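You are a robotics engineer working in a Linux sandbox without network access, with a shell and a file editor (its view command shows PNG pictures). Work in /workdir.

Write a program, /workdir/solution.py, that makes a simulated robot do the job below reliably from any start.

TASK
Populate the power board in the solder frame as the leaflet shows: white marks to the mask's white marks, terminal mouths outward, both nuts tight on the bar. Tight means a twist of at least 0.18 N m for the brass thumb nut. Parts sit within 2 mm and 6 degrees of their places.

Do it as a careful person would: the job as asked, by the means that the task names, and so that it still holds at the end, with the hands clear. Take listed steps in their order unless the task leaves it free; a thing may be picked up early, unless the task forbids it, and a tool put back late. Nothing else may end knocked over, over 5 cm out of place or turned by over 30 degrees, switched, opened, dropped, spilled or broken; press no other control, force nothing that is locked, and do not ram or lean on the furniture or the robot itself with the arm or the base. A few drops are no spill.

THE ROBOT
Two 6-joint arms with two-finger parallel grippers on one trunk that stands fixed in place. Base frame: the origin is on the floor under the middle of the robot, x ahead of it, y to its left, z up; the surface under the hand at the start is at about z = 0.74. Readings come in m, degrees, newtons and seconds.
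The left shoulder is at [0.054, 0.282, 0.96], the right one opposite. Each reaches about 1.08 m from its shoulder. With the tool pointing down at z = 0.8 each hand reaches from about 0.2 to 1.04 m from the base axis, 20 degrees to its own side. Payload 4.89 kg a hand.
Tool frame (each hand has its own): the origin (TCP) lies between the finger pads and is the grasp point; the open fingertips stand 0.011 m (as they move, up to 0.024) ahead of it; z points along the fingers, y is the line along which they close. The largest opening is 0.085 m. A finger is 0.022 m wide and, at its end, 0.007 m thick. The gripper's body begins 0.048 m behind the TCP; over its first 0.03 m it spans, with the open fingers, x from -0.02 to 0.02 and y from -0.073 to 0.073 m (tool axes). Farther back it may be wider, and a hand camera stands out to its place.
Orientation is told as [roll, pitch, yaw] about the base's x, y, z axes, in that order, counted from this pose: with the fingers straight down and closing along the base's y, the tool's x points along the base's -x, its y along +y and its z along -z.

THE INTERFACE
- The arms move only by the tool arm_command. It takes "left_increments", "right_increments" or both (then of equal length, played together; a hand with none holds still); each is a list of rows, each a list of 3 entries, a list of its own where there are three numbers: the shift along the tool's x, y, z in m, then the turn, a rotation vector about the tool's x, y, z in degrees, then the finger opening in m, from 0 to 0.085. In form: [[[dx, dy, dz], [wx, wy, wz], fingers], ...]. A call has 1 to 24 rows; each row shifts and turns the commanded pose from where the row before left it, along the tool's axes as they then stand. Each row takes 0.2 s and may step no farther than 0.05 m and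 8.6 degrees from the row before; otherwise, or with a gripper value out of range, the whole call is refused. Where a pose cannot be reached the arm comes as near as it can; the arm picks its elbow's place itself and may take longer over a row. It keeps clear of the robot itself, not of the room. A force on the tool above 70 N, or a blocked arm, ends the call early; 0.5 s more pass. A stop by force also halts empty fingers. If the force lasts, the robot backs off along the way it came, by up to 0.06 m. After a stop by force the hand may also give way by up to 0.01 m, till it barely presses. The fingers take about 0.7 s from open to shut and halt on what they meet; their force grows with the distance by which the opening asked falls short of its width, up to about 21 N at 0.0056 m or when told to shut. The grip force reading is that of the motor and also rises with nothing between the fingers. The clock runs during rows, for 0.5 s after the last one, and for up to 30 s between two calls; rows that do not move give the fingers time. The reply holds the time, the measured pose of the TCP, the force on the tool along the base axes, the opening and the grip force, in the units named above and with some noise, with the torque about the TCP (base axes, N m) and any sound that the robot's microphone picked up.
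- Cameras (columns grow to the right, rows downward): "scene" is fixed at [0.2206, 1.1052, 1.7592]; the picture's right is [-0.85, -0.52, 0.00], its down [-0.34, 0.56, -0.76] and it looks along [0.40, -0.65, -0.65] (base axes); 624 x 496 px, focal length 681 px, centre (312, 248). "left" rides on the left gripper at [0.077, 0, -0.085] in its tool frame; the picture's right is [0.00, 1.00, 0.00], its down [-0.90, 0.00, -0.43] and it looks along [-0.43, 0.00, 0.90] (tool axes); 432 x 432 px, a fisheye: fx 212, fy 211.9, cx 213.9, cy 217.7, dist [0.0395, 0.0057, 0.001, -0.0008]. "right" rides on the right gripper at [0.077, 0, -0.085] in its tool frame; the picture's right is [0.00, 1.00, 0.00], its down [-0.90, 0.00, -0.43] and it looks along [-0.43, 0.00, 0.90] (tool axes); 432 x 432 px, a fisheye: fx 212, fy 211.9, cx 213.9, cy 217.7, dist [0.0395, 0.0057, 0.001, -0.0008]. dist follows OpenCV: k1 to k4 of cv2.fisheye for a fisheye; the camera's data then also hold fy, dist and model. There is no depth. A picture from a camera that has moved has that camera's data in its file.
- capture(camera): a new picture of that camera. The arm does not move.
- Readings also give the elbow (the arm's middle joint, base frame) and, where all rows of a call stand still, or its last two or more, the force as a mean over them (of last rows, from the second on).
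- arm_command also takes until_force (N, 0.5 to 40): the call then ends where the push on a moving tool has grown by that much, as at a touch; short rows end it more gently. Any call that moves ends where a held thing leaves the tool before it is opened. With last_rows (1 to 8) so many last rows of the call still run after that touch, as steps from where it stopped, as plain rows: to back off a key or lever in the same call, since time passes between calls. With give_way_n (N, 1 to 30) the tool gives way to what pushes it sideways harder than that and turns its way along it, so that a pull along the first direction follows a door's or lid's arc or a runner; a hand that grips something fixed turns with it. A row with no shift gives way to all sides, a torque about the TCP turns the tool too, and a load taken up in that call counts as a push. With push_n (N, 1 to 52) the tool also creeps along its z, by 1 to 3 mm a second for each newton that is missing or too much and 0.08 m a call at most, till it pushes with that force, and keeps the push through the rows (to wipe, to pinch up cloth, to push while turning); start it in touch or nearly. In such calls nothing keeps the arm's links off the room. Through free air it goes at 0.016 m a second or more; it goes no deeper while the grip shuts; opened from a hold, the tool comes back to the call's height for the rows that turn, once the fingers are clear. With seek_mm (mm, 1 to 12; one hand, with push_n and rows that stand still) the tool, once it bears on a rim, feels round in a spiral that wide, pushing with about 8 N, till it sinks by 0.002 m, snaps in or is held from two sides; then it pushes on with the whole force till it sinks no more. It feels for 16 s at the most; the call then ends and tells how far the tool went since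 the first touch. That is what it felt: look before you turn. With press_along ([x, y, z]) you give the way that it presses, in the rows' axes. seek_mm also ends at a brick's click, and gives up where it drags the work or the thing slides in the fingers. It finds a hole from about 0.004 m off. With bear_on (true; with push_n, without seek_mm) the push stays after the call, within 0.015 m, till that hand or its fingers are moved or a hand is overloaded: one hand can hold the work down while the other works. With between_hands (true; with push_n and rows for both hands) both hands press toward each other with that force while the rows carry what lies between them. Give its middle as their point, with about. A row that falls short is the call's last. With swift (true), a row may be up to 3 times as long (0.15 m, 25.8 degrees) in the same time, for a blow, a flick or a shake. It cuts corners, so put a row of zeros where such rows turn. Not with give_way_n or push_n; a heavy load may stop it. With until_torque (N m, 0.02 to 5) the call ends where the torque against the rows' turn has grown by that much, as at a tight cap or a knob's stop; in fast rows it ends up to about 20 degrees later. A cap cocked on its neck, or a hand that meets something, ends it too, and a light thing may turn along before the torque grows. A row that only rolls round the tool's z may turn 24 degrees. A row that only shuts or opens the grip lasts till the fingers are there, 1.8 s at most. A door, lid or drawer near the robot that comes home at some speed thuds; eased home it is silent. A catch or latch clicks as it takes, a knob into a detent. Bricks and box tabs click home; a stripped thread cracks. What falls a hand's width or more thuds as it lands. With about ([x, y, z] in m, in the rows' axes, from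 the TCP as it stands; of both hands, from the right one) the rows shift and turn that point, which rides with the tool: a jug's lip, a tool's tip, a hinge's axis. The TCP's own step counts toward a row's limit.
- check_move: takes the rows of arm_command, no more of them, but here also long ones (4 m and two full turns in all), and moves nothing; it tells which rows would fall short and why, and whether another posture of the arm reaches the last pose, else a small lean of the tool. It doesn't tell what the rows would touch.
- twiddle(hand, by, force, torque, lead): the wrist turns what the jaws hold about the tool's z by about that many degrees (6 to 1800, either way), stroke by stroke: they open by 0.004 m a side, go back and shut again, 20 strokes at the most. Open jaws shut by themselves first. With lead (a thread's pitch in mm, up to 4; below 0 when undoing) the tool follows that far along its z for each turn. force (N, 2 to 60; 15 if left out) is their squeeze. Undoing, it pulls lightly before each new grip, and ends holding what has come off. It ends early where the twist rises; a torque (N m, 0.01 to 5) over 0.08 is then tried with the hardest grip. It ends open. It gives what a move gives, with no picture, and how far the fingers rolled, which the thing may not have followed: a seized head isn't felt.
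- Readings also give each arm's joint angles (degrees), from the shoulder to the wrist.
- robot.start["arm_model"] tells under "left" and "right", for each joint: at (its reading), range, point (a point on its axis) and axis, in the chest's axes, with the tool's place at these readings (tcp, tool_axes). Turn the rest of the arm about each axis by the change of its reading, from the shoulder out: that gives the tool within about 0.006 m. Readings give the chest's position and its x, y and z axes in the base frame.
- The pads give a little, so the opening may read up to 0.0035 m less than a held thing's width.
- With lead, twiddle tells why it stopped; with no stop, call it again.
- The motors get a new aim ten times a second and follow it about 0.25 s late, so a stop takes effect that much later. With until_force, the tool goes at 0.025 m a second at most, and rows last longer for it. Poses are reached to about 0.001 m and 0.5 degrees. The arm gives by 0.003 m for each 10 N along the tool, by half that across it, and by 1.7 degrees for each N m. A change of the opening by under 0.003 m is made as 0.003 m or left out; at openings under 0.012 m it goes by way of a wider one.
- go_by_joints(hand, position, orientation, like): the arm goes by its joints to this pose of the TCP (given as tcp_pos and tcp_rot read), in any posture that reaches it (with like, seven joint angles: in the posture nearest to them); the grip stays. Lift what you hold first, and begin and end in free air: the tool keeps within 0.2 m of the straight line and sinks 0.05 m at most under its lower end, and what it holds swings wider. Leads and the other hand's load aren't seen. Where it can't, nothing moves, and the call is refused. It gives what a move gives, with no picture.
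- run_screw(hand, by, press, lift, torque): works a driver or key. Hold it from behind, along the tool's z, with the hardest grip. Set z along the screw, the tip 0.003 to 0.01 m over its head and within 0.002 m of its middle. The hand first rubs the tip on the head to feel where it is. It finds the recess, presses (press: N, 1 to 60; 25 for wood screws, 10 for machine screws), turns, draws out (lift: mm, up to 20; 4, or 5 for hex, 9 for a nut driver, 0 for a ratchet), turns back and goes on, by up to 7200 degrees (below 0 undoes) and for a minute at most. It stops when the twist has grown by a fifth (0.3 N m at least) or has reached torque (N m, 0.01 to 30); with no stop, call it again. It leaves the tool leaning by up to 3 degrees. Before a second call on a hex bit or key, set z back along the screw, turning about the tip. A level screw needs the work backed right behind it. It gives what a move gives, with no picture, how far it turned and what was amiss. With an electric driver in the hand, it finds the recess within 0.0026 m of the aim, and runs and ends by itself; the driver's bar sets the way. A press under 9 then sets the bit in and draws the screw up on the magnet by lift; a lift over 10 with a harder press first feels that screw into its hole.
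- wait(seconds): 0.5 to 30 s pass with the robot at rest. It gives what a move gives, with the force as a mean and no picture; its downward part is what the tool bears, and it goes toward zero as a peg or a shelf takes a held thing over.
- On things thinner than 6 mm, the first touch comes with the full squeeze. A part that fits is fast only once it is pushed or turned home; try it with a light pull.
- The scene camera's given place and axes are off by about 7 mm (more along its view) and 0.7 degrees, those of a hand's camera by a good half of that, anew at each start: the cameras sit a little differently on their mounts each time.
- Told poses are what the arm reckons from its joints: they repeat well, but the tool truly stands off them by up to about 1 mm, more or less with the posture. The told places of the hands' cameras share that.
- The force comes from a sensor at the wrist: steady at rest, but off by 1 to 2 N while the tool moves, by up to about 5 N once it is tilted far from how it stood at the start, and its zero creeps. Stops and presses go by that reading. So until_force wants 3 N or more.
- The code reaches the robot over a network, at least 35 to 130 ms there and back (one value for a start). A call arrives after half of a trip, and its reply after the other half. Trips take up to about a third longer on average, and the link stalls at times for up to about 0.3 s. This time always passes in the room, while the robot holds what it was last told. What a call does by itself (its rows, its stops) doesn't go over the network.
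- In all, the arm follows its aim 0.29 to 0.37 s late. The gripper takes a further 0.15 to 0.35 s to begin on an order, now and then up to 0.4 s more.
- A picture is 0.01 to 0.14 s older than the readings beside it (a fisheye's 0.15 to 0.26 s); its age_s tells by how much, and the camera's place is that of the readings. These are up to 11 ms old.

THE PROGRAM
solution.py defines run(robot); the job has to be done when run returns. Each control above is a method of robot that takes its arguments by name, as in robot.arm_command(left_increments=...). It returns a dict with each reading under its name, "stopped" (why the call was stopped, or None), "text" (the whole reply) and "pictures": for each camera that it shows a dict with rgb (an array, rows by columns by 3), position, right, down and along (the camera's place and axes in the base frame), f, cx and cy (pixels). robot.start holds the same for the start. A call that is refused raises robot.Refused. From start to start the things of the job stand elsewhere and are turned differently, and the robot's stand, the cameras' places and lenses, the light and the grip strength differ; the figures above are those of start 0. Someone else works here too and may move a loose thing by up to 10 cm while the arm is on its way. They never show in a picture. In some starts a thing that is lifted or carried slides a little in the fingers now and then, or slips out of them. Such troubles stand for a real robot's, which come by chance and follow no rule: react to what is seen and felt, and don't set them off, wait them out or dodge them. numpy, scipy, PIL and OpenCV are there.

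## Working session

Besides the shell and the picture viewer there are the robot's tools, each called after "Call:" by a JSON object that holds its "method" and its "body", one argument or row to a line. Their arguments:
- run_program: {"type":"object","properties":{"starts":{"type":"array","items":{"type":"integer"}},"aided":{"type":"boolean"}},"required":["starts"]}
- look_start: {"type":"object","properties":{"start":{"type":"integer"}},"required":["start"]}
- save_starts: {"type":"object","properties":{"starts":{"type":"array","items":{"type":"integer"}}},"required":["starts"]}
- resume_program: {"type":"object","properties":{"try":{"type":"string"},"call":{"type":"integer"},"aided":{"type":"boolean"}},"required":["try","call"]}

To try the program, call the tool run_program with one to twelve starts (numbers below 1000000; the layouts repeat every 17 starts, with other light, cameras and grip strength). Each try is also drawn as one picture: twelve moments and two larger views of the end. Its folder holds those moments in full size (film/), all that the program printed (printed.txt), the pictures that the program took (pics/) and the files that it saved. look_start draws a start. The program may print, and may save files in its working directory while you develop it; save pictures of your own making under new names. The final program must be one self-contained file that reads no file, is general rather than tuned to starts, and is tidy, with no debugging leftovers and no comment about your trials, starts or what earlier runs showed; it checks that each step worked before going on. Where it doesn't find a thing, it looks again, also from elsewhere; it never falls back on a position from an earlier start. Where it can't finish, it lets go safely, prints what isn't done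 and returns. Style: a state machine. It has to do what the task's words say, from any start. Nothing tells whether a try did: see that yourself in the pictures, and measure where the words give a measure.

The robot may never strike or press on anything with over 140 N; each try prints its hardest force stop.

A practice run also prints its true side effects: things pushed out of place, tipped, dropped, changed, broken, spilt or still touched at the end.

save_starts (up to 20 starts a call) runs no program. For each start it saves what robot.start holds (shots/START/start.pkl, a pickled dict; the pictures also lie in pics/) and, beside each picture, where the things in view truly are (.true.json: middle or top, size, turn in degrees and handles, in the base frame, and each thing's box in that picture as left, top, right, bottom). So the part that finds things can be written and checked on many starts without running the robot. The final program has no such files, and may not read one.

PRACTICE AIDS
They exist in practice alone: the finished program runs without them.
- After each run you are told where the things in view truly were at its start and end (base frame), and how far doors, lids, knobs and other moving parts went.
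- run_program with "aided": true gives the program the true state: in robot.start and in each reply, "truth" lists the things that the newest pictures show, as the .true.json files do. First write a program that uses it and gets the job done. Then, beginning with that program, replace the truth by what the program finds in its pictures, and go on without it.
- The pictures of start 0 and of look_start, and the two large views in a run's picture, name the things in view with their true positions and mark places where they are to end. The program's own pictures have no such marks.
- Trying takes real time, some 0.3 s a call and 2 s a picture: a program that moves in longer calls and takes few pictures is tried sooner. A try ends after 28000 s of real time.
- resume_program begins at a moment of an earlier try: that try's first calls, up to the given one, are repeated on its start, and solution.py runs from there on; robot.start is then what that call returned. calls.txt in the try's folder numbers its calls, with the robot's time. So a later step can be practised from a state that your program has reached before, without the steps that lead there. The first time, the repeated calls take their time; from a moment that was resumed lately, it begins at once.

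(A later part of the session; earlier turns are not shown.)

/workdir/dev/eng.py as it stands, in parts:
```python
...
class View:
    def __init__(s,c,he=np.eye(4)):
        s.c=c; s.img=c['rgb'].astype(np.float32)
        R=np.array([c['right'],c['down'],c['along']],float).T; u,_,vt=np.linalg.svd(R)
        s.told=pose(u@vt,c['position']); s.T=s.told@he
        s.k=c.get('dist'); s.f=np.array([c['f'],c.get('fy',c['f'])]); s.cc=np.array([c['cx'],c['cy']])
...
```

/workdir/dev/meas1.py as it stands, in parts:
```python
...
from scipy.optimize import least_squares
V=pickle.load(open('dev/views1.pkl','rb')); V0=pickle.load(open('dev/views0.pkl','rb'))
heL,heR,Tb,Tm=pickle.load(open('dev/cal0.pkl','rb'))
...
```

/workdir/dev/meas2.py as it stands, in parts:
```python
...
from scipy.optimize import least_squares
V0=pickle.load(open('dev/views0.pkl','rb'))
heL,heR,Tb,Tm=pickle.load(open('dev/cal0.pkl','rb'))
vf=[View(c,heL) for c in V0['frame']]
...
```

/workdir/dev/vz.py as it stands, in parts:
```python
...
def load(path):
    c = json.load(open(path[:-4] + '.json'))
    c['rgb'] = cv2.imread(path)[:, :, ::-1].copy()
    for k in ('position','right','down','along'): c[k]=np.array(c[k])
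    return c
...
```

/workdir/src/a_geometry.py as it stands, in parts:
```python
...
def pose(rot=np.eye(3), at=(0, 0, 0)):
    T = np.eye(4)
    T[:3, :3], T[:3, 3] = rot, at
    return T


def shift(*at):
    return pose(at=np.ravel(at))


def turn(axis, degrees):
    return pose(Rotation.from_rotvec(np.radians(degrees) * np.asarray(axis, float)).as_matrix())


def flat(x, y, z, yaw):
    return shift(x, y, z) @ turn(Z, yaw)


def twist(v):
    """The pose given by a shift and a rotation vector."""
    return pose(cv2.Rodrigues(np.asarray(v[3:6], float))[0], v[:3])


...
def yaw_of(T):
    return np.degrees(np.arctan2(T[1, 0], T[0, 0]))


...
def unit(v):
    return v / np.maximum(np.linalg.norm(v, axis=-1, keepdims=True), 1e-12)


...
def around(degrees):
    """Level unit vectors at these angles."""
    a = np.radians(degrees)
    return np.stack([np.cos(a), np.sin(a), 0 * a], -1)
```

View /workdir/v/a.png

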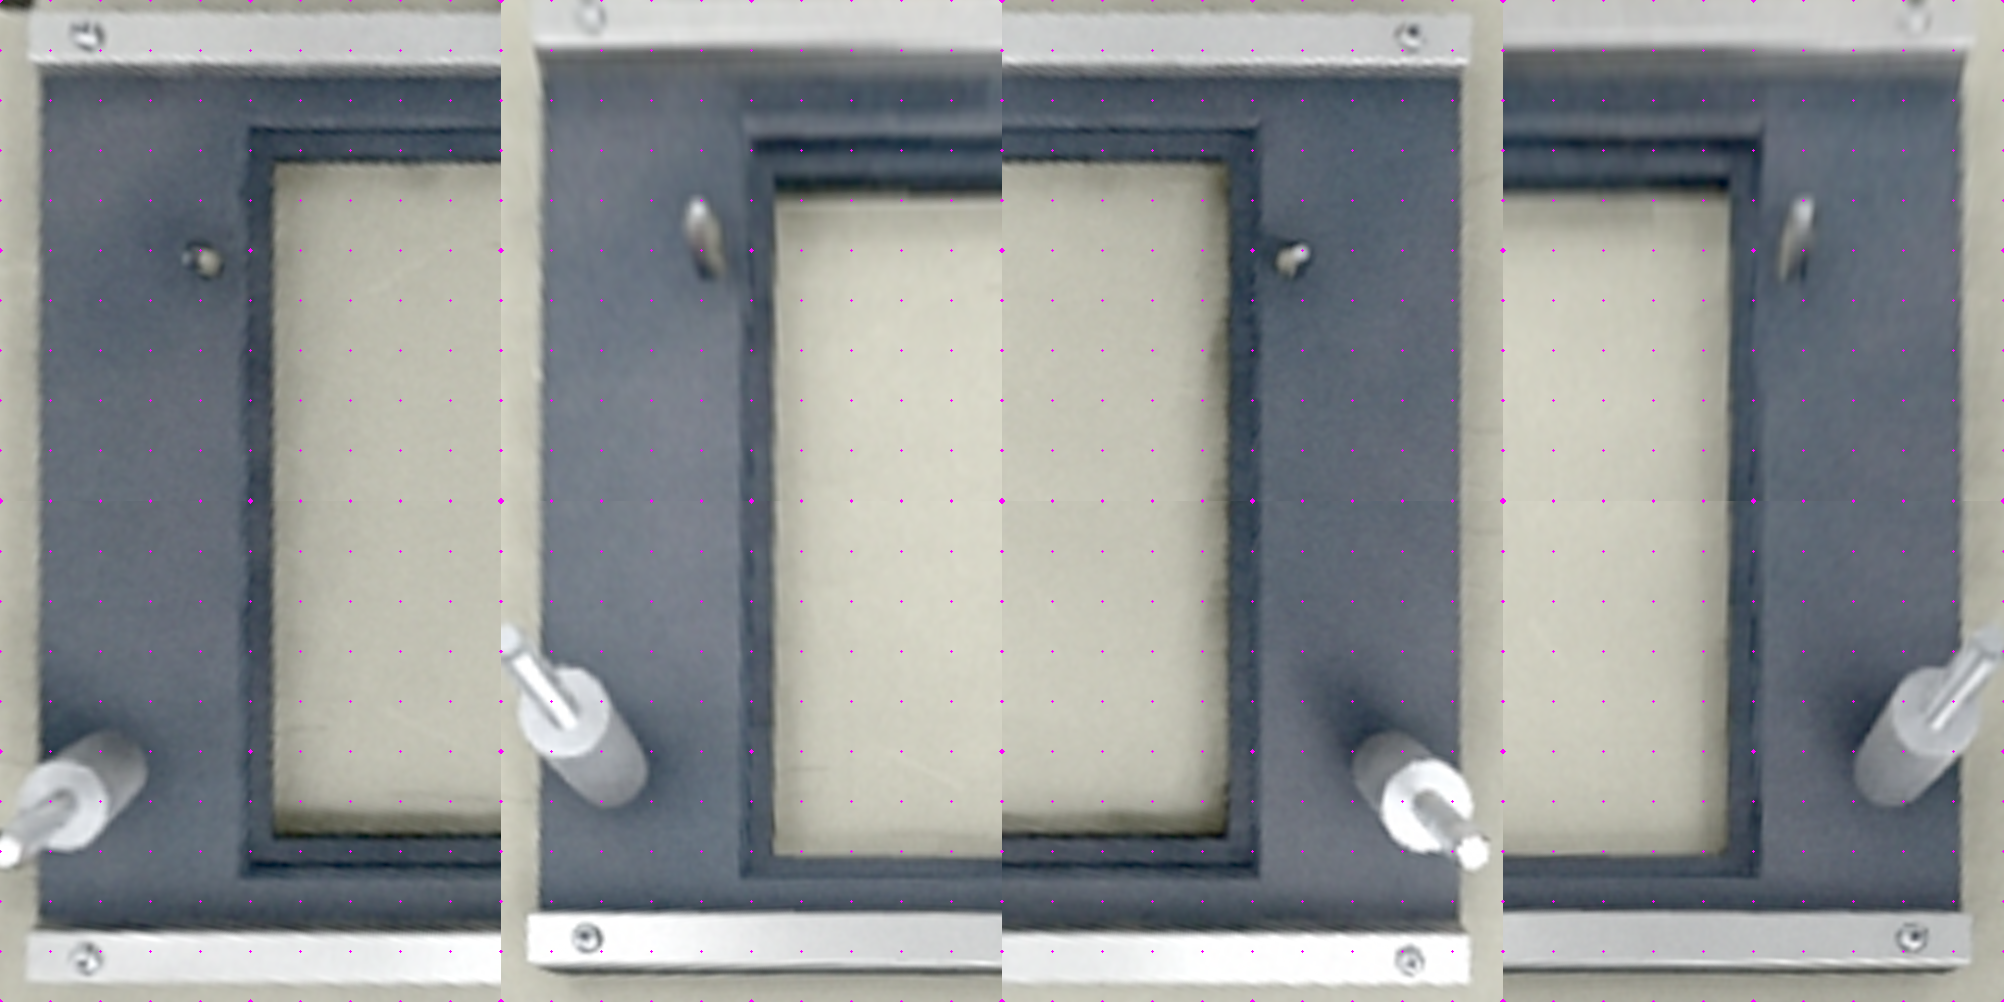

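```bash
cd /workdir; cat > src/b_robot_model.py <<'EOF'

# ---------------------------------------------------------------- the arms and the grippers

SIDES = ("left", "right")
HAND_DOWN = np.diag([-1.0, 1.0, -1.0])
LENS = np.array([0.077, 0.0, -0.085])
LENS_AXES = np.array([[0, 1, 0], [-0.9027, 0, -0.4302], [-0.4302, 0, 0.9027]]).T
HIP = np.array([0.06, 0.42, 0.96])
UPPER_ARM, FOREARM, ARM_OFFSET, WRIST_LINK, TOOL_LENGTH = 0.425, 0.392, 0.134, 0.1, 0.242
WIDEST = 0.085


def tool_pose(position, rpy):
    return pose(Rotation.from_euler("xyz", rpy, degrees=True).as_matrix() @ HAND_DOWN, position)


def posture(side, T):
    """Inverse kinematics for a stack of tool poses: the joints that matter and the places of the links."""
    mirror = np.array([1, 1 if side == "left" else -1, 1])
    x, z = T[..., :3, 0] * mirror, T[..., :3, 2] * mirror
    centre = T[..., :3, 3] * mirror - TOOL_LENGTH * z - HIP
    radius = np.maximum(np.hypot(centre[..., 0], centre[..., 1]), ARM_OFFSET)
    heading = np.degrees(np.arctan2(centre[..., 1], centre[..., 0]) + np.arcsin(ARM_OFFSET / radius))
    out, across = around(heading), around(heading + 90)
    link = unit(np.cross(z, across))
    wrist = centre - WRIST_LINK * link
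    far, high = np.sum(wrist * out, -1), wrist[..., 2]
    stretch = np.hypot(far, high)
    bend = np.arccos(np.clip((stretch ** 2 - UPPER_ARM ** 2 - FOREARM ** 2) / (2 * UPPER_ARM * FOREARM), -1, 1))
    lean = np.arctan2(far, high) - np.arctan2(FOREARM * np.sin(bend), UPPER_ARM + FOREARM * np.cos(bend))
    elbow = UPPER_ARM * (out * np.sin(lean)[..., None] + Z * np.cos(lean)[..., None])
    return dict(spare=np.minimum(UPPER_ARM + FOREARM - stretch, stretch - 0.25),
                swing=np.degrees(np.arcsin(np.clip(np.sum(z * across, -1), -1, 1))),
                nod=np.degrees(np.arctan2(link[..., 2], np.sum(link * out, -1))),
                roll=np.degrees(np.arctan2(np.sum(x * np.cross(z, link), -1), -np.sum(x * link, -1))),
                centre=(centre + HIP) * mirror, wrist=(wrist + HIP) * mirror,
                elbow=(elbow + HIP) * mirror, across=across * mirror)


def reaches(side, T, spare=0.006):
    q = posture(side, T)
    return (q["spare"] > spare) & (abs(q["swing"]) < 72) & (abs(q["nod"]) < 80) & (abs(q["roll"]) < 166)


def tip_reach(gap):
    """How far the fingertips stand ahead of the TCP at this opening."""
    return np.sqrt(0.0571 ** 2 - (gap / 2 - 0.0055) ** 2) - 0.0325


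def block(xs, ys, zs):
    return np.array([[x, y, z] for x in xs for y in ys for z in zs], float)


def drum(radius, z0, z1, sides=32, at=(0, 0)):
    ring = around(np.arange(sides) * 360 / sides) * radius + [*at, 0]
    return np.vstack([ring + z0 * Z, ring + z1 * Z])


def gripper_pieces(gap):
    """The gripper as convex pieces (their corners in the tool frame); the two pads come first."""
    h, tip = gap / 2 / MM, tip_reach(gap) / MM
    knuckle = -68 - 20 * (gap / WIDEST) ** 1.3
    finger = [
        block((-11, 11), (h, h + 7), (tip - 38, tip)),
        np.vstack([block((-8, 8), (h + 6, h + 12.5), [tip - 6]),
                   block((-13.5, 13.5), (h + 1, h + 31), (tip - 47, tip - 56))]),
        np.vstack([block((-18, 18), (h + 1.5, h + 14), (tip - 39, tip - 50)), block((-20, 20), (7, 20), (-72, -84))]),
        np.vstack([block((-12, 12), (h + 19, h + 31), (tip - 46, tip - 56)),
                   block((-12, 12), (30, 69), (knuckle - 7, knuckle + 6))])]
    pieces = [piece * [1, sign, 1] for piece in finger for sign in (1, -1)]
    pieces += [np.vstack([block((-17, 17), (-22, 22), [-51]), block((-20, 20), (-42, 42), (-82, -100))]),
               drum(39, -290, -97, 12),
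               block((-58, -30), (-20, 20), (-140, -88)),
               block((-17, 17), (-17, 17), (-36, -2)) @ LENS_AXES.T + LENS / MM,
               np.vstack([block([36], (-8, 8), (-132, -118)), block([85], (-8, 8), (-108, -94))])]
    return [piece * MM for piece in pieces]

EOF
cat > src/c_fitting.py <<'EOF'

# ---------------------------------------------------------------- pictures and outline fitting


def hull_order(points):
    return cv2.convexHull(np.asarray(points, np.float32), returnPoints=False).ravel()


def along_loop(corners, step, trim=0.0):
    """Evenly spread points on a closed line, and the line's direction at each."""
    span = np.roll(corners, -1, 0) - corners
    length = np.linalg.norm(span, axis=1)
    ends = np.cumsum(length)
    s = np.arange(step / 2, ends[-1], step)
    k = np.searchsorted(ends, s)
    rest = ends[k] - s
    keep = (length[k] < 4 * trim) | (np.minimum(rest, length[k] - rest) >= trim)
    way = unit(span[k])
    return (corners[k] + way * (length[k] - rest)[:, None])[keep], way[keep]


def hull_seen_from(corners, eye):
    """The corners of a convex body that make up its outline, in order."""
    ahead = unit(corners.mean(0) - eye)
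    side = unit(np.cross(ahead, [0.6, 0.48, 0.64] if abs(ahead @ [0.6, 0.48, 0.64]) < 0.9 else X))
    ray = corners - eye
    depth = np.maximum(ray @ ahead, 1e-3)
    return corners[hull_order(1000 * np.c_[ray @ side, ray @ np.cross(ahead, side)] / depth[:, None])]


class Body:
    """A convex body, told by its corners; its edges in a picture are its outline."""

    def __init__(self, corners, tone=None, step=0.8):
        self.corners, self.tone, self.step = corners * MM, tone, step * MM

    def edges(self, eye):
        points, way = along_loop(hull_seen_from(self.corners, eye), self.step, 1.2 * MM)
        outward = unit(np.cross(way, points - eye))
        return points, way, outward * np.sign(np.sum(outward * (points - self.corners.mean(0)), 1))[:, None]


class Rim:
    """The edge of a plate or of a hole in it; levels are the (outward step, height) of its profile."""

    def __init__(self, outline, levels, tone, hole=False, step=2.5):
        self.points, self.way = along_loop(np.c_[outline, np.zeros(len(outline))] * MM, step * MM, 1.2 * MM)
        self.outward = np.cross(self.way, Z) * (-1 if hole else 1)
        self.levels, self.tone = np.array(levels, float) * MM, tone

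    def edges(self, eye):
        ray = eye - self.points - self.levels[0, 1] * Z
        slope = np.sum(ray * self.outward, 1) / np.maximum(ray[:, 2], 1e-3)
        level = self.levels[np.argmax(self.levels[:, 0] - slope[:, None] * self.levels[:, 1], 1)]
        return self.points + self.outward * level[:, :1] + Z * level[:, 1:], self.way, self.outward


def oblong(width, depth, at=(0, 0)):
    return np.array([[-1, -1], [1, -1], [1, 1], [-1, 1]]) * [width / 2, depth / 2] + at


def circle(diameter, at=(0, 0)):
    return around(np.arange(0, 360, 7.5))[:, :2] * diameter / 2 + at


class View:
    """One picture of a hand camera with its pose, and the part of it that nothing blocks."""

    def __init__(self, picture, mount=np.eye(4)):
        self.rgb = picture["rgb"].astype(np.float32)
        u, _, vt = np.linalg.svd(np.array([picture[k] for k in ("right", "down", "along")], float).T)
        self.told = pose(u @ vt, picture["position"])
        self.focal = np.array([picture["f"], picture["fy"]])
        self.middle = np.array([picture["cx"], picture["cy"]])
        self.bend = np.r_[np.asarray(picture["dist"])[::-1], 1.0]
        self.mount(mount)

    def mount(self, correction):
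        self.T = self.told @ correction
        self.eye = self.T[:3, 3]
        self.free = np.zeros(self.rgb.shape[:2], np.uint8)
        cv2.circle(self.free, tuple(np.round(self.middle).astype(int)), int(self.focal[0] * 1.08), 1, -1)
        self.free[:4] = self.free[-4:] = self.free[:, :4] = self.free[:, -4:] = 0

    def pixels(self, Q):
        """Where points given in the camera's frame show."""
        r = np.hypot(Q[..., 0], Q[..., 1]) + 1e-12
        off = np.minimum(np.arctan2(r, Q[..., 2]), 1.9)
        return self.middle + self.focal * Q[..., :2] * (off * np.polyval(self.bend, off * off) / r)[..., None]

    def project(self, points):
        return self.pixels(put(inv(self.T), points))

    def cover(self, corners, margin=2):
        """Mark the pixels of a convex body as blocked."""
        if put(inv(self.T), corners)[:, 2].max() > 0.005:
            rim = self.project(along_loop(hull_seen_from(corners, self.eye), 1.5 * MM)[0])
            rim = [np.round(rim * 8).astype(np.int32)]
            cv2.fillPoly(self.free, rim, 0, shift=3)
            cv2.polylines(self.free, rim, True, 0, 2 * margin + 1, shift=3)

    def read(self, image, uv, how=cv2.INTER_LINEAR):
        grid = uv.reshape(-1, uv.shape[-2], 2).astype(np.float32)
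        return cv2.remap(image, grid, None, how).reshape(uv.shape[:-1] + image.shape[2:])

    def clear(self, uv):
        return self.read(self.free, uv, cv2.INTER_NEAREST) > 0

    def find_edges(self, T, piece, reach):
        """Search across each model edge for the picture's edge: (points, normals, offsets, number sought)."""
        points, way, outward = piece.edges(put(inv(T), self.eye))
        uv = self.project(put(T, points))
        along = unit(self.project(put(T, points + 1e-4 * way)) - uv)
        normal = along[:, ::-1] * [1, -1]
        normal *= np.sign(np.sum(normal * (self.project(put(T, points + 1e-4 * outward)) - uv), 1))[:, None]
        s = np.arange(-reach - 1, reach + 1.01, 0.5)
        line = uv[:, None] + s[:, None] * normal[:, None]
        colours = sum(self.read(self.rgb, line + k * along[:, None], cv2.INTER_CUBIC) for k in (-1, 0, 1)) / 3
        change = colours[:, :-2] - colours[:, 2:]
        rise = np.linalg.norm(change, axis=2) if piece.tone is None else change @ unit(np.array(piece.tone))
        inner = rise[:, 1:-1]
        peaks = inner * (inner >= rise[:, :-2]) * (inner >= rise[:, 2:]) * self.clear(line)[:, 2:-2]
        best = np.argmax(peaks * np.exp(-0.7 * (s[2:-2] / reach) ** 2), 1)
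        rows = np.arange(len(best))
        a, b, c = rise[rows, best], rise[rows, best + 1], rise[rows, best + 2]
        offset = s[best + 2] + 0.25 * np.clip((a - c) / np.minimum(a - 2 * b + c, -1e-6), -1, 1)
        seen = self.clear(uv)
        ok = seen & (peaks[rows, best] > 7)
        return points[ok], normal[ok], (np.sum(normal * uv, 1) + offset)[ok], int(seen.sum())


def fit_outline(views, pieces, place, spread, reaches_px=(5, 3, 2, 1.5), mount=None):
    """Fit parameters so that the model's edges meet the pictures' edges.

    place(x, k) is the model's pose for view k and spread the prior deviation of each parameter;
    mount(x), if given, is the camera's correction. Returns x and the share of edge points that agree.
    """
    spread = np.asarray(spread, float)
    x, share = np.zeros(len(spread)), 0.0

    def camera(view, x):
        return view.T if mount is None else view.told @ mount(x)

    def misfit(x):
        return np.concatenate([np.sum(view.pixels(put(inv(camera(view, x)) @ place(x, k), points)) * normal, 1) - level
                               for k, (view, (points, normal, level)) in enumerate(zip(views, found))])

    for reach in reaches_px:
        found, sought = [], 0
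        for k, view in enumerate(views):
            T = view.T @ inv(camera(view, x)) @ place(x, k)
            hits = [view.find_edges(T, piece, reach) for piece in pieces]
            found.append([np.concatenate([hit[i] for hit in hits]) for i in range(3)])
            sought += sum(hit[3] for hit in hits)
        r = misfit(x)
        if len(r) < 8:
            return x, 0.0
        slope = np.stack([(misfit(x + 1e-5 * e) - r) / 1e-5 for e in np.eye(len(x))], 1)
        step = np.zeros(len(x))
        for width in np.geomspace(0.6 * reach, max(0.2 * reach, 0.4), 8):
            weight = 0.7 / (1 + ((r + slope @ step) / width) ** 2) ** 2 / width ** 2
            step = -np.linalg.solve(slope.T @ (weight[:, None] * slope) + np.diag(spread ** -2.0),
                                    slope.T @ (weight * r) + x * spread ** -2.0)
        x = x + step
        share = np.sum(abs(misfit(x)) < 0.7) / max(sought, 1)
    return x, share

EOF
cat > dev/base.py <<'EOF'
import glob, pickle, sys, json, time
for _f in sorted(glob.glob('/workdir/src/[a-y]_*.py')): exec(compile(open(_f).read(), _f, 'exec'))
np.set_printoptions(precision=3,suppress=True,linewidth=170)
def save(p, im): cv2.imwrite(p, np.ascontiguousarray(np.clip(im,0,255).astype(np.uint8)[:, :, ::-1]))
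def tile(ims, n):
    ims=[np.clip(i,0,255).astype(np.uint8) for i in ims]
    h=max(i.shape[0] for i in ims); w=max(i.shape[1] for i in ims)
    ims=[np.pad(i,((0,h-i.shape[0]),(0,w-i.shape[1]),(0,0))) for i in ims]
    while len(ims)%n: ims.append(np.zeros_like(ims[0]))
    return np.vstack([np.hstack(ims[i:i+n]) for i in range(0,len(ims),n)])
def ortho(v,T,w,h,res):
    u,vv=np.meshgrid((np.arange(w)-(w-1)/2)*res,-(np.arange(h)-(h-1)/2)*res)
    return v.read(v.rgb,v.project(put(T,np.stack([u,vv,0*u],-1))),cv2.INTER_CUBIC)
def zoom(v,at,size=0.06,n=300,things=(),marks=(),free=False,text=None):
    """virtual pinhole crop; things = [(T,pieces)]"""
    at=np.array(at,float); a=unit(at-v.eye); up=Z if abs(a[2])<0.97 else X
    ex=unit(np.cross(a,up)); ey=np.cross(a,ex); res=size/n
    u,w=np.meshgrid((np.arange(n)-(n-1)/2)*res,(np.arange(n)-(n-1)/2)*res)
    uv=v.project(at+u[...,None]*ex+w[...,None]*ey); im=v.read(v.rgb,uv,cv2.INTER_CUBIC)
    if free: im[~v.clear(uv)]=im[~v.clear(uv)]*0.7+[0,0,70]
    im=np.clip(im,0,255).astype(np.uint8).copy(); D=np.linalg.norm(at-v.eye)
    def px(P): q=P-v.eye; return np.c_[q@ex,q@ey]/(q@a)[:,None]*D/res+(n-1)/2
    for T,pcs in things:
        for p in pcs:
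            for q in px(put(T,p.edges(put(inv(T),v.eye))[0])): cv2.circle(im,(int(q[0]*8),int(q[1]*8)),5,(0,255,0),-1,cv2.LINE_AA,3)
    if len(marks):
        for q in px(np.array(marks)): cv2.circle(im,(int(q[0]*8),int(q[1]*8)),16,(255,0,255),1,cv2.LINE_AA,3)
    if text: cv2.putText(im,text,(3,12),0,0.4,(255,255,0),1,cv2.LINE_AA)
    return im
def own(c,he,gap=0.085):
    v=View(c,he); tool=v.told@inv(pose(LENS_AXES,LENS))
    for p in gripper_pieces(gap)[:9]: v.cover(put(tool,p))
    return v
EOF
cat > dev/meas3.py <<'EOF'
exec(open('/workdir/dev/base.py').read())
from scipy.optimize import least_squares
V=pickle.load(open('dev/views1.pkl','rb')); V0=pickle.load(open('dev/views0.pkl','rb'))
heL,heR,Tb,Tm=pickle.load(open('dev/cal0.pkl','rb'))
ims=[]
for i,g in ((0,0.085),(2,0.025),(3,0.012)):
    v=own(V['own'][i],heR,g); im=v.rgb.copy(); im=255*(im/255)**.6; im[v.free==0]=im[v.free==0]*0.7+[0,0,70]; ims.append(cv2.resize(im,(500,500)))
for nm,i in (('gx',0),('gx',2),('gy',2)):
    c=V[nm][i]; v=View(c,heL); p,R,g=c['other']
    for pc in gripper_pieces(g): v.cover(put(pose(R,p),pc),0)
    v.rgb=255*(v.rgb/255)**.6
    ims.append(zoom(v,p-0.05*R[:,2],0.2,500,free=True))
save('v/a.png',tile(ims,3))
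def bx(w,d,h): return block((-w/2,w/2),(-d/2,d/2),(-h/2,h/2))
def dims(name,he,T0,mk,d0,fixed=()):
    vs=[own(c,he) for c in V0[name]]; d=np.array(d0,float); T=T0
    for reach in (6,4,3,2,1.5,1.5):
        x,sh=fit_outline(vs,[Body(mk(*d))],lambda x,k:T@twist(x),[.003]*3+[.1]*3,(reach,)); T=T@twist(x)
        if reach>3: continue
        H=[v.find_edges(T,Body(mk(*d)),reach) for v in vs]
        ext=np.ptp(mk(*d),axis=0)
        def f(y):
            sc=np.ptp(mk(*(d+y[6:]*1000)),axis=0)/ext
            return np.concatenate([(v.project(put(T@twist(y[:6]),P*sc))*n).sum(1)-c for v,(P,n,c,_) in zip(vs,H)])
        y=least_squares(f,np.zeros(6+len(d)),loss='cauchy',f_scale=0.3,x_scale=1e-3).x; T=T@twist(y[:6]); d=d+y[6:]*1000
    print(name,d.round(2),'centre',T[:3,3]*1000,'share %.2f'%sh,'z',T[:3,2],'x',T[:3,0]); return [zoom(v,T[:3,3],0.05,250,[(T,[Body(mk(*d))])]) for v in vs],T
ims=[];TT={}
cyl=lambda d,h:drum(d/2,-h/2,h/2,48)
for a in [('relay',heL,flat(.78,.521,.755,84),bx,(29,14,22)),('trafo',heL,flat(.774,.28,.758,3),bx,(33,28,27.5)),
  ('film',heL,flat(.689,.494,.746,-1)@turn(X,90),bx,(27,12,22)),('term',heL,flat(.695,.169,.7475,85)@turn(X,90),bx,(24,15,22)),
  ('purple',heL,flat(.714,.1435,.749,148)@turn(X,90),cyl,(18,28)),('big',heR,flat(.856,-.14,.755,88)@turn(X,81),cyl,(25,36))]:
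    i,TT[a[0]]=dims(*a); ims+=i
pickle.dump(TT,open('dev/TT0.pkl','wb'))
save('v/b.png',tile(ims,5))
EOF
python3 dev/meas3.py
```

```text
relay [28.35 13.47 21.19] centre [779.976 521.769 755.89 ] share 0.92 z [0.006 0.015 1.   ] x [ 0.109  0.994 -0.015]
trafo [32.31 27.7  26.24] centre [774.572 280.391 758.313] share 0.91 z [0.018 0.003 1.   ] x [ 0.999  0.052 -0.018]
film [26.57 11.32 21.59] centre [688.876 494.662 746.341] share 0.96 z [-0.012 -1.    -0.013] x [ 1.    -0.012  0.011]
term [23.6  14.19 21.51] centre [695.325 169.791 747.702] share 0.94 z [ 0.995 -0.096  0.012] x [ 0.096  0.995 -0.003]
purple [17.59 27.  ] centre [714.754 144.695 749.198] share 0.82 z [0.525 0.851 0.011] x [-0.837  0.515  0.184]
big [24.87 35.12] centre [ 856.351 -140.513  755.128] share 0.81 z [ 0.991 -0.013  0.135] x [-0.028  0.954  0.298]
```

View /workdir/v/a.png

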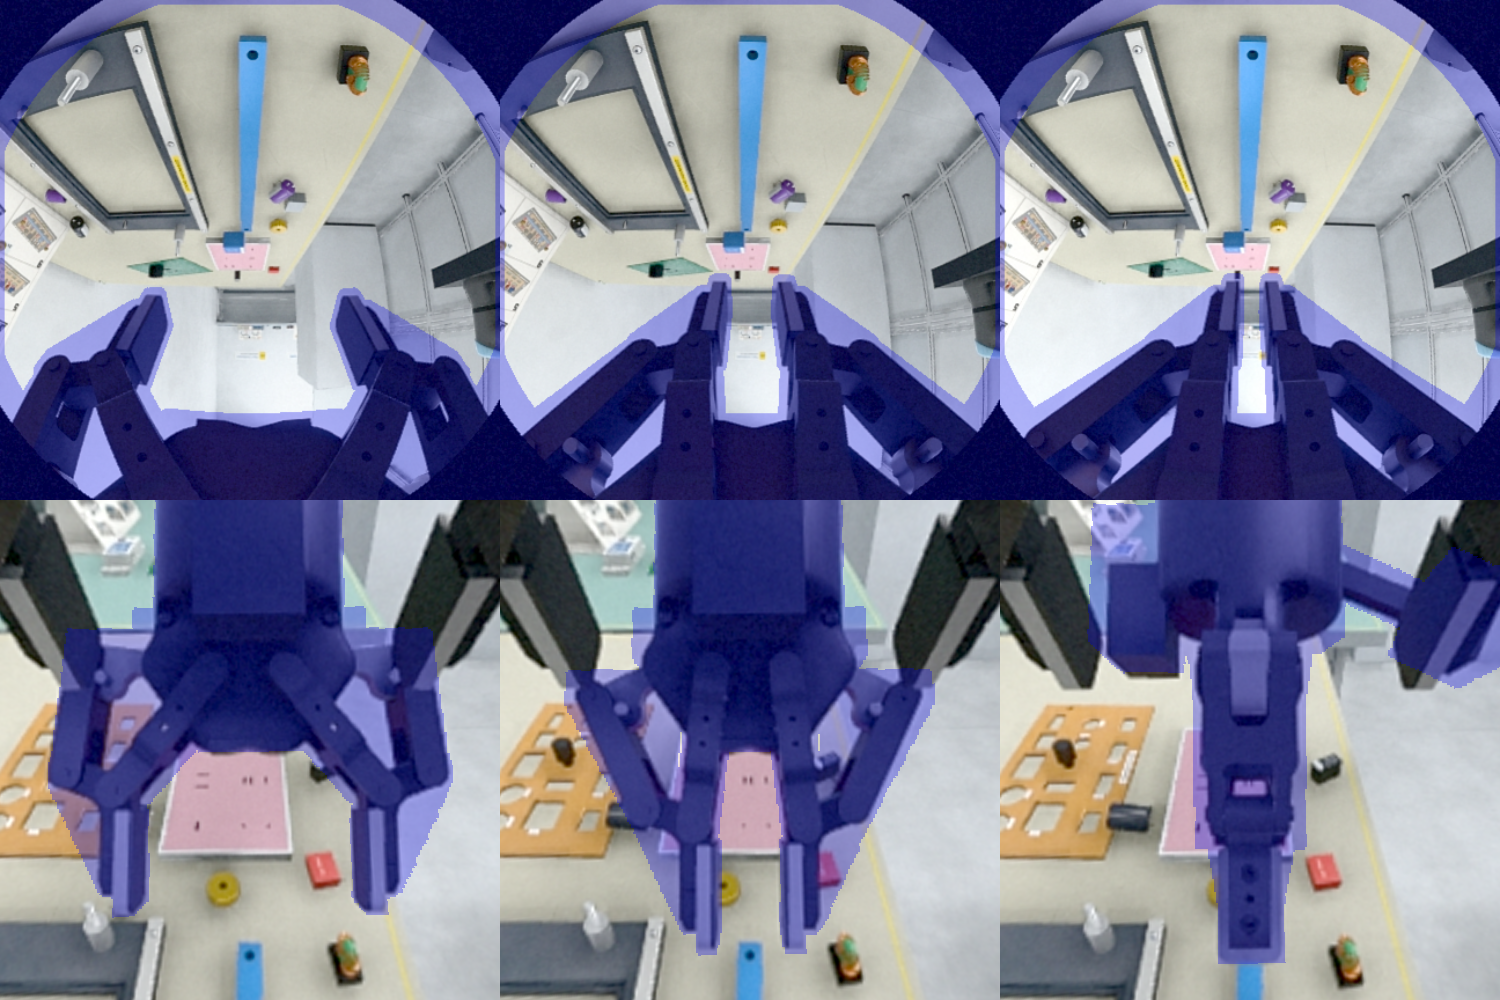

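```bash
cd /workdir; cat > dev/meas4.py <<'EOF'
exec(open('/workdir/dev/base.py').read())
from scipy.optimize import least_squares
V=pickle.load(open('dev/views1.pkl','rb')); V0=pickle.load(open('dev/views0.pkl','rb'))
heL,heR,Tb,Tm=pickle.load(open('dev/cal0.pkl','rb'))
def bx(w,d,h): return block((-w/2,w/2),(-d/2,d/2),(-h/2,h/2))
cyl=lambda d,h:drum(d/2,-h/2,h/2,48)
def dims(name,vs,T0,mk,d0,ref=np.eye(4),reaches=(4,3,2,1.5,1.5),size=0.05,rot=1e-4):
    d=np.array(d0,float); T=T0
    for reach in reaches:
        x,sh=fit_outline(vs,[Body(mk(*d))],lambda x,k:T@twist(x),[.003]*3+[rot]*3,(reach,)); T=T@twist(x)
        if reach>3: continue
        H=[v.find_edges(T,Body(mk(*d)),reach) for v in vs]
        ext=np.ptp(mk(*d),axis=0)
        def f(y):
            sc=np.ptp(mk(*(d+y[3:]*1000)),axis=0)/ext
            return np.concatenate([(v.project(put(T@shift(y[:3]),P*sc))*n).sum(1)-c for v,(P,n,c,_) in zip(vs,H)]+[y*100])
        y=least_squares(f,np.zeros(3+len(d)),loss='cauchy',f_scale=0.3,x_scale=1e-3).x; T=T@shift(y[:3]); d=d+y[3:]*1000
    c=(inv(ref)@T)[:3,3]*1000
    print(name,d.round(2),'centre',c,'z %.1f..%.1f'%(c[2]-d[-1]/2,c[2]+d[-1]/2),'share %.2f'%sh,'yaw %.1f'%yaw_of(T)); return [zoom(v,T[:3,3],size,250,[(T,[Body(mk(*d))])]) for v in vs[:6]]
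vf=[own(c,heL) for c in V0['frame']]
T=flat(.895,.1,.74,-90)
dark=(-1,-1,-1); light=(1,1,1)
for name,p,lv in [('window',lambda d:Rim(oblong(192+2*d[0],120+2*d[1]),[(0,0),(0,8+d[2])],dark,True),0),
                  ('rails',lambda d:[Rim(oblong(284+2*d[0],10+d[1],(0,s*79)),[(0,19+d[2])],light) for s in(1,-1)],0)]:
    best=[]
    for d in [(a,b,c) for a in(-.5,0,.5) for b in(-.5,0,.5) for c in(-1,0,1,2)]:
        pc=p(d); pc=pc if isinstance(pc,list) else [pc]
        x,sh=fit_outline(vf,pc,lambda x,k:T@twist(x),[.003]*3+[1e-4,1e-4,.03],(3,2,1.5))
        r=np.concatenate([(v.project(put(T@twist(x),P))*n).sum(1)-c for v in vf for q in pc for P,n,c,_ in [v.find_edges(T@twist(x),q,1.5)]])
        best.append((np.mean(np.minimum(abs(r),.7)),d,sh,x))
    best.sort(key=lambda b:b[0])
    for b in best[:3]: print(name,'%.3f'%b[0],b[1],'%.2f'%b[2],b[3][:3]*1000,np.degrees(b[3][5]).round(2))
    if name=='window': Tf=T@twist(best[0][3])
ims=[]
for s in(-1,1):
    ims+=dims('post',vf,Tf@shift(s*.128,-.044,.0245),cyl,(15,23),Tf)[:5]
    dims('stud',vf,Tf@shift(s*.128,-.044,.048),cyl,(5,22),Tf,(2,2,1.5))
    dims('pin',vf,Tf@shift(s*.108,.036,.0175),cyl,(4,9),Tf,(2,2,1.5))
ims+=dims('sink',[own(c,heL) for c in V['board']],Tb@shift(0,.044,.016),bx,(35,21,32),Tb,size=.07)[:5]
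ims+=dims('knob',[own(c,heR) for c in V['mask']],Tm@shift(0,0,.02),cyl,(18,20),Tm)[:5]
ims+=dims('nut',[own(c,heL) for c in V0['nut']],flat(.714,.2415,.751,0),cyl,(26,10),reaches=(8,6,4,3,2,1.5))
ims+=dims('choke',[own(c,heL) for c in V0['choke']],flat(.686,-.014,.7485,98),bx,(26,17,8),rot=.03)
save('v/a.png',tile(ims,5))
vb=[own(c,heL) for c in V0['frame'][3:]+V0['nut']+V0['purple']+V0['choke']+V0['trafo']]
dims('bar',vb,flat(.752,.111,.749,-91),bx,(274,16,10),rot=.03)
Tbar=flat(.752,.111,.754,-91)
vo=own(V['own'][0],heR)
save('v/b.png',np.vstack([ortho(v,Tbar,1500,200,0.0002) for v in (vo,vb[0],vb[1],vb[3],vb[5],vb[8],vb[15])]))
EOF
python3 dev/meas4.py
```

```text
window 0.256 (0, 0, -1) 0.93 [-0.504  0.532  3.111] -0.11
window 0.256 (0, 0, 2) 0.87 [-0.501  0.594  3.171] -0.1
window 0.267 (0, 0, 1) 0.86 [-0.504  0.578  3.155] -0.11
rails 0.286 (-0.5, 0, -1) 0.94 [-0.528  0.406  0.603] -0.13
rails 0.286 (-0.5, 0, 2) 0.94 [-0.527  0.406 -2.395] -0.13
rails 0.286 (-0.5, 0, 0) 0.94 [-0.531  0.406 -0.397] -0.13
post [15.2  23.79] centre [-127.937  -44.14    22.229] z 10.3..34.1 share 0.93 yaw -90.1
stud [ 4.45 22.64] centre [-127.651  -43.162   45.743] z 34.4..57.1 share 0.70 yaw -90.1
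pin [2.71 9.81] centre [-106.721   35.6     18.316] z 13.4..23.2 share 0.75 yaw -90.1
post [15.03 24.04] centre [128.14  -44.004  22.283] z 10.3..34.3 share 0.90 yaw -90.1
stud [ 5.26 20.38] centre [127.763 -43.492  45.211] z 35.0..55.4 share 0.83 yaw -90.1
pin [3.41 8.62] centre [107.109  35.791  17.101] z 12.8..21.4 share 0.66 yaw -90.1
sink [33.78 19.4  30.9 ] centre [ 0.06  44.016 16.141] z 0.7..31.6 share 0.88 yaw -155.5
knob [19.5 18.5] centre [ 0.038 -0.036 19.027] z 9.8..28.3 share 0.95 yaw -90.8
nut [25.75 10.67] centre [711.867 240.352 745.556] z 740.2..750.9 share 0.27 yaw -0.0
choke [25.54 16.69  8.54] centre [686.045 -13.425 749.579] z 745.3..753.8 share 0.89 yaw 97.9
bar [273.82  15.9   10.13] centre [752.351 111.287 749.079] z 744.0..754.1 share 0.89 yaw -91.1
```

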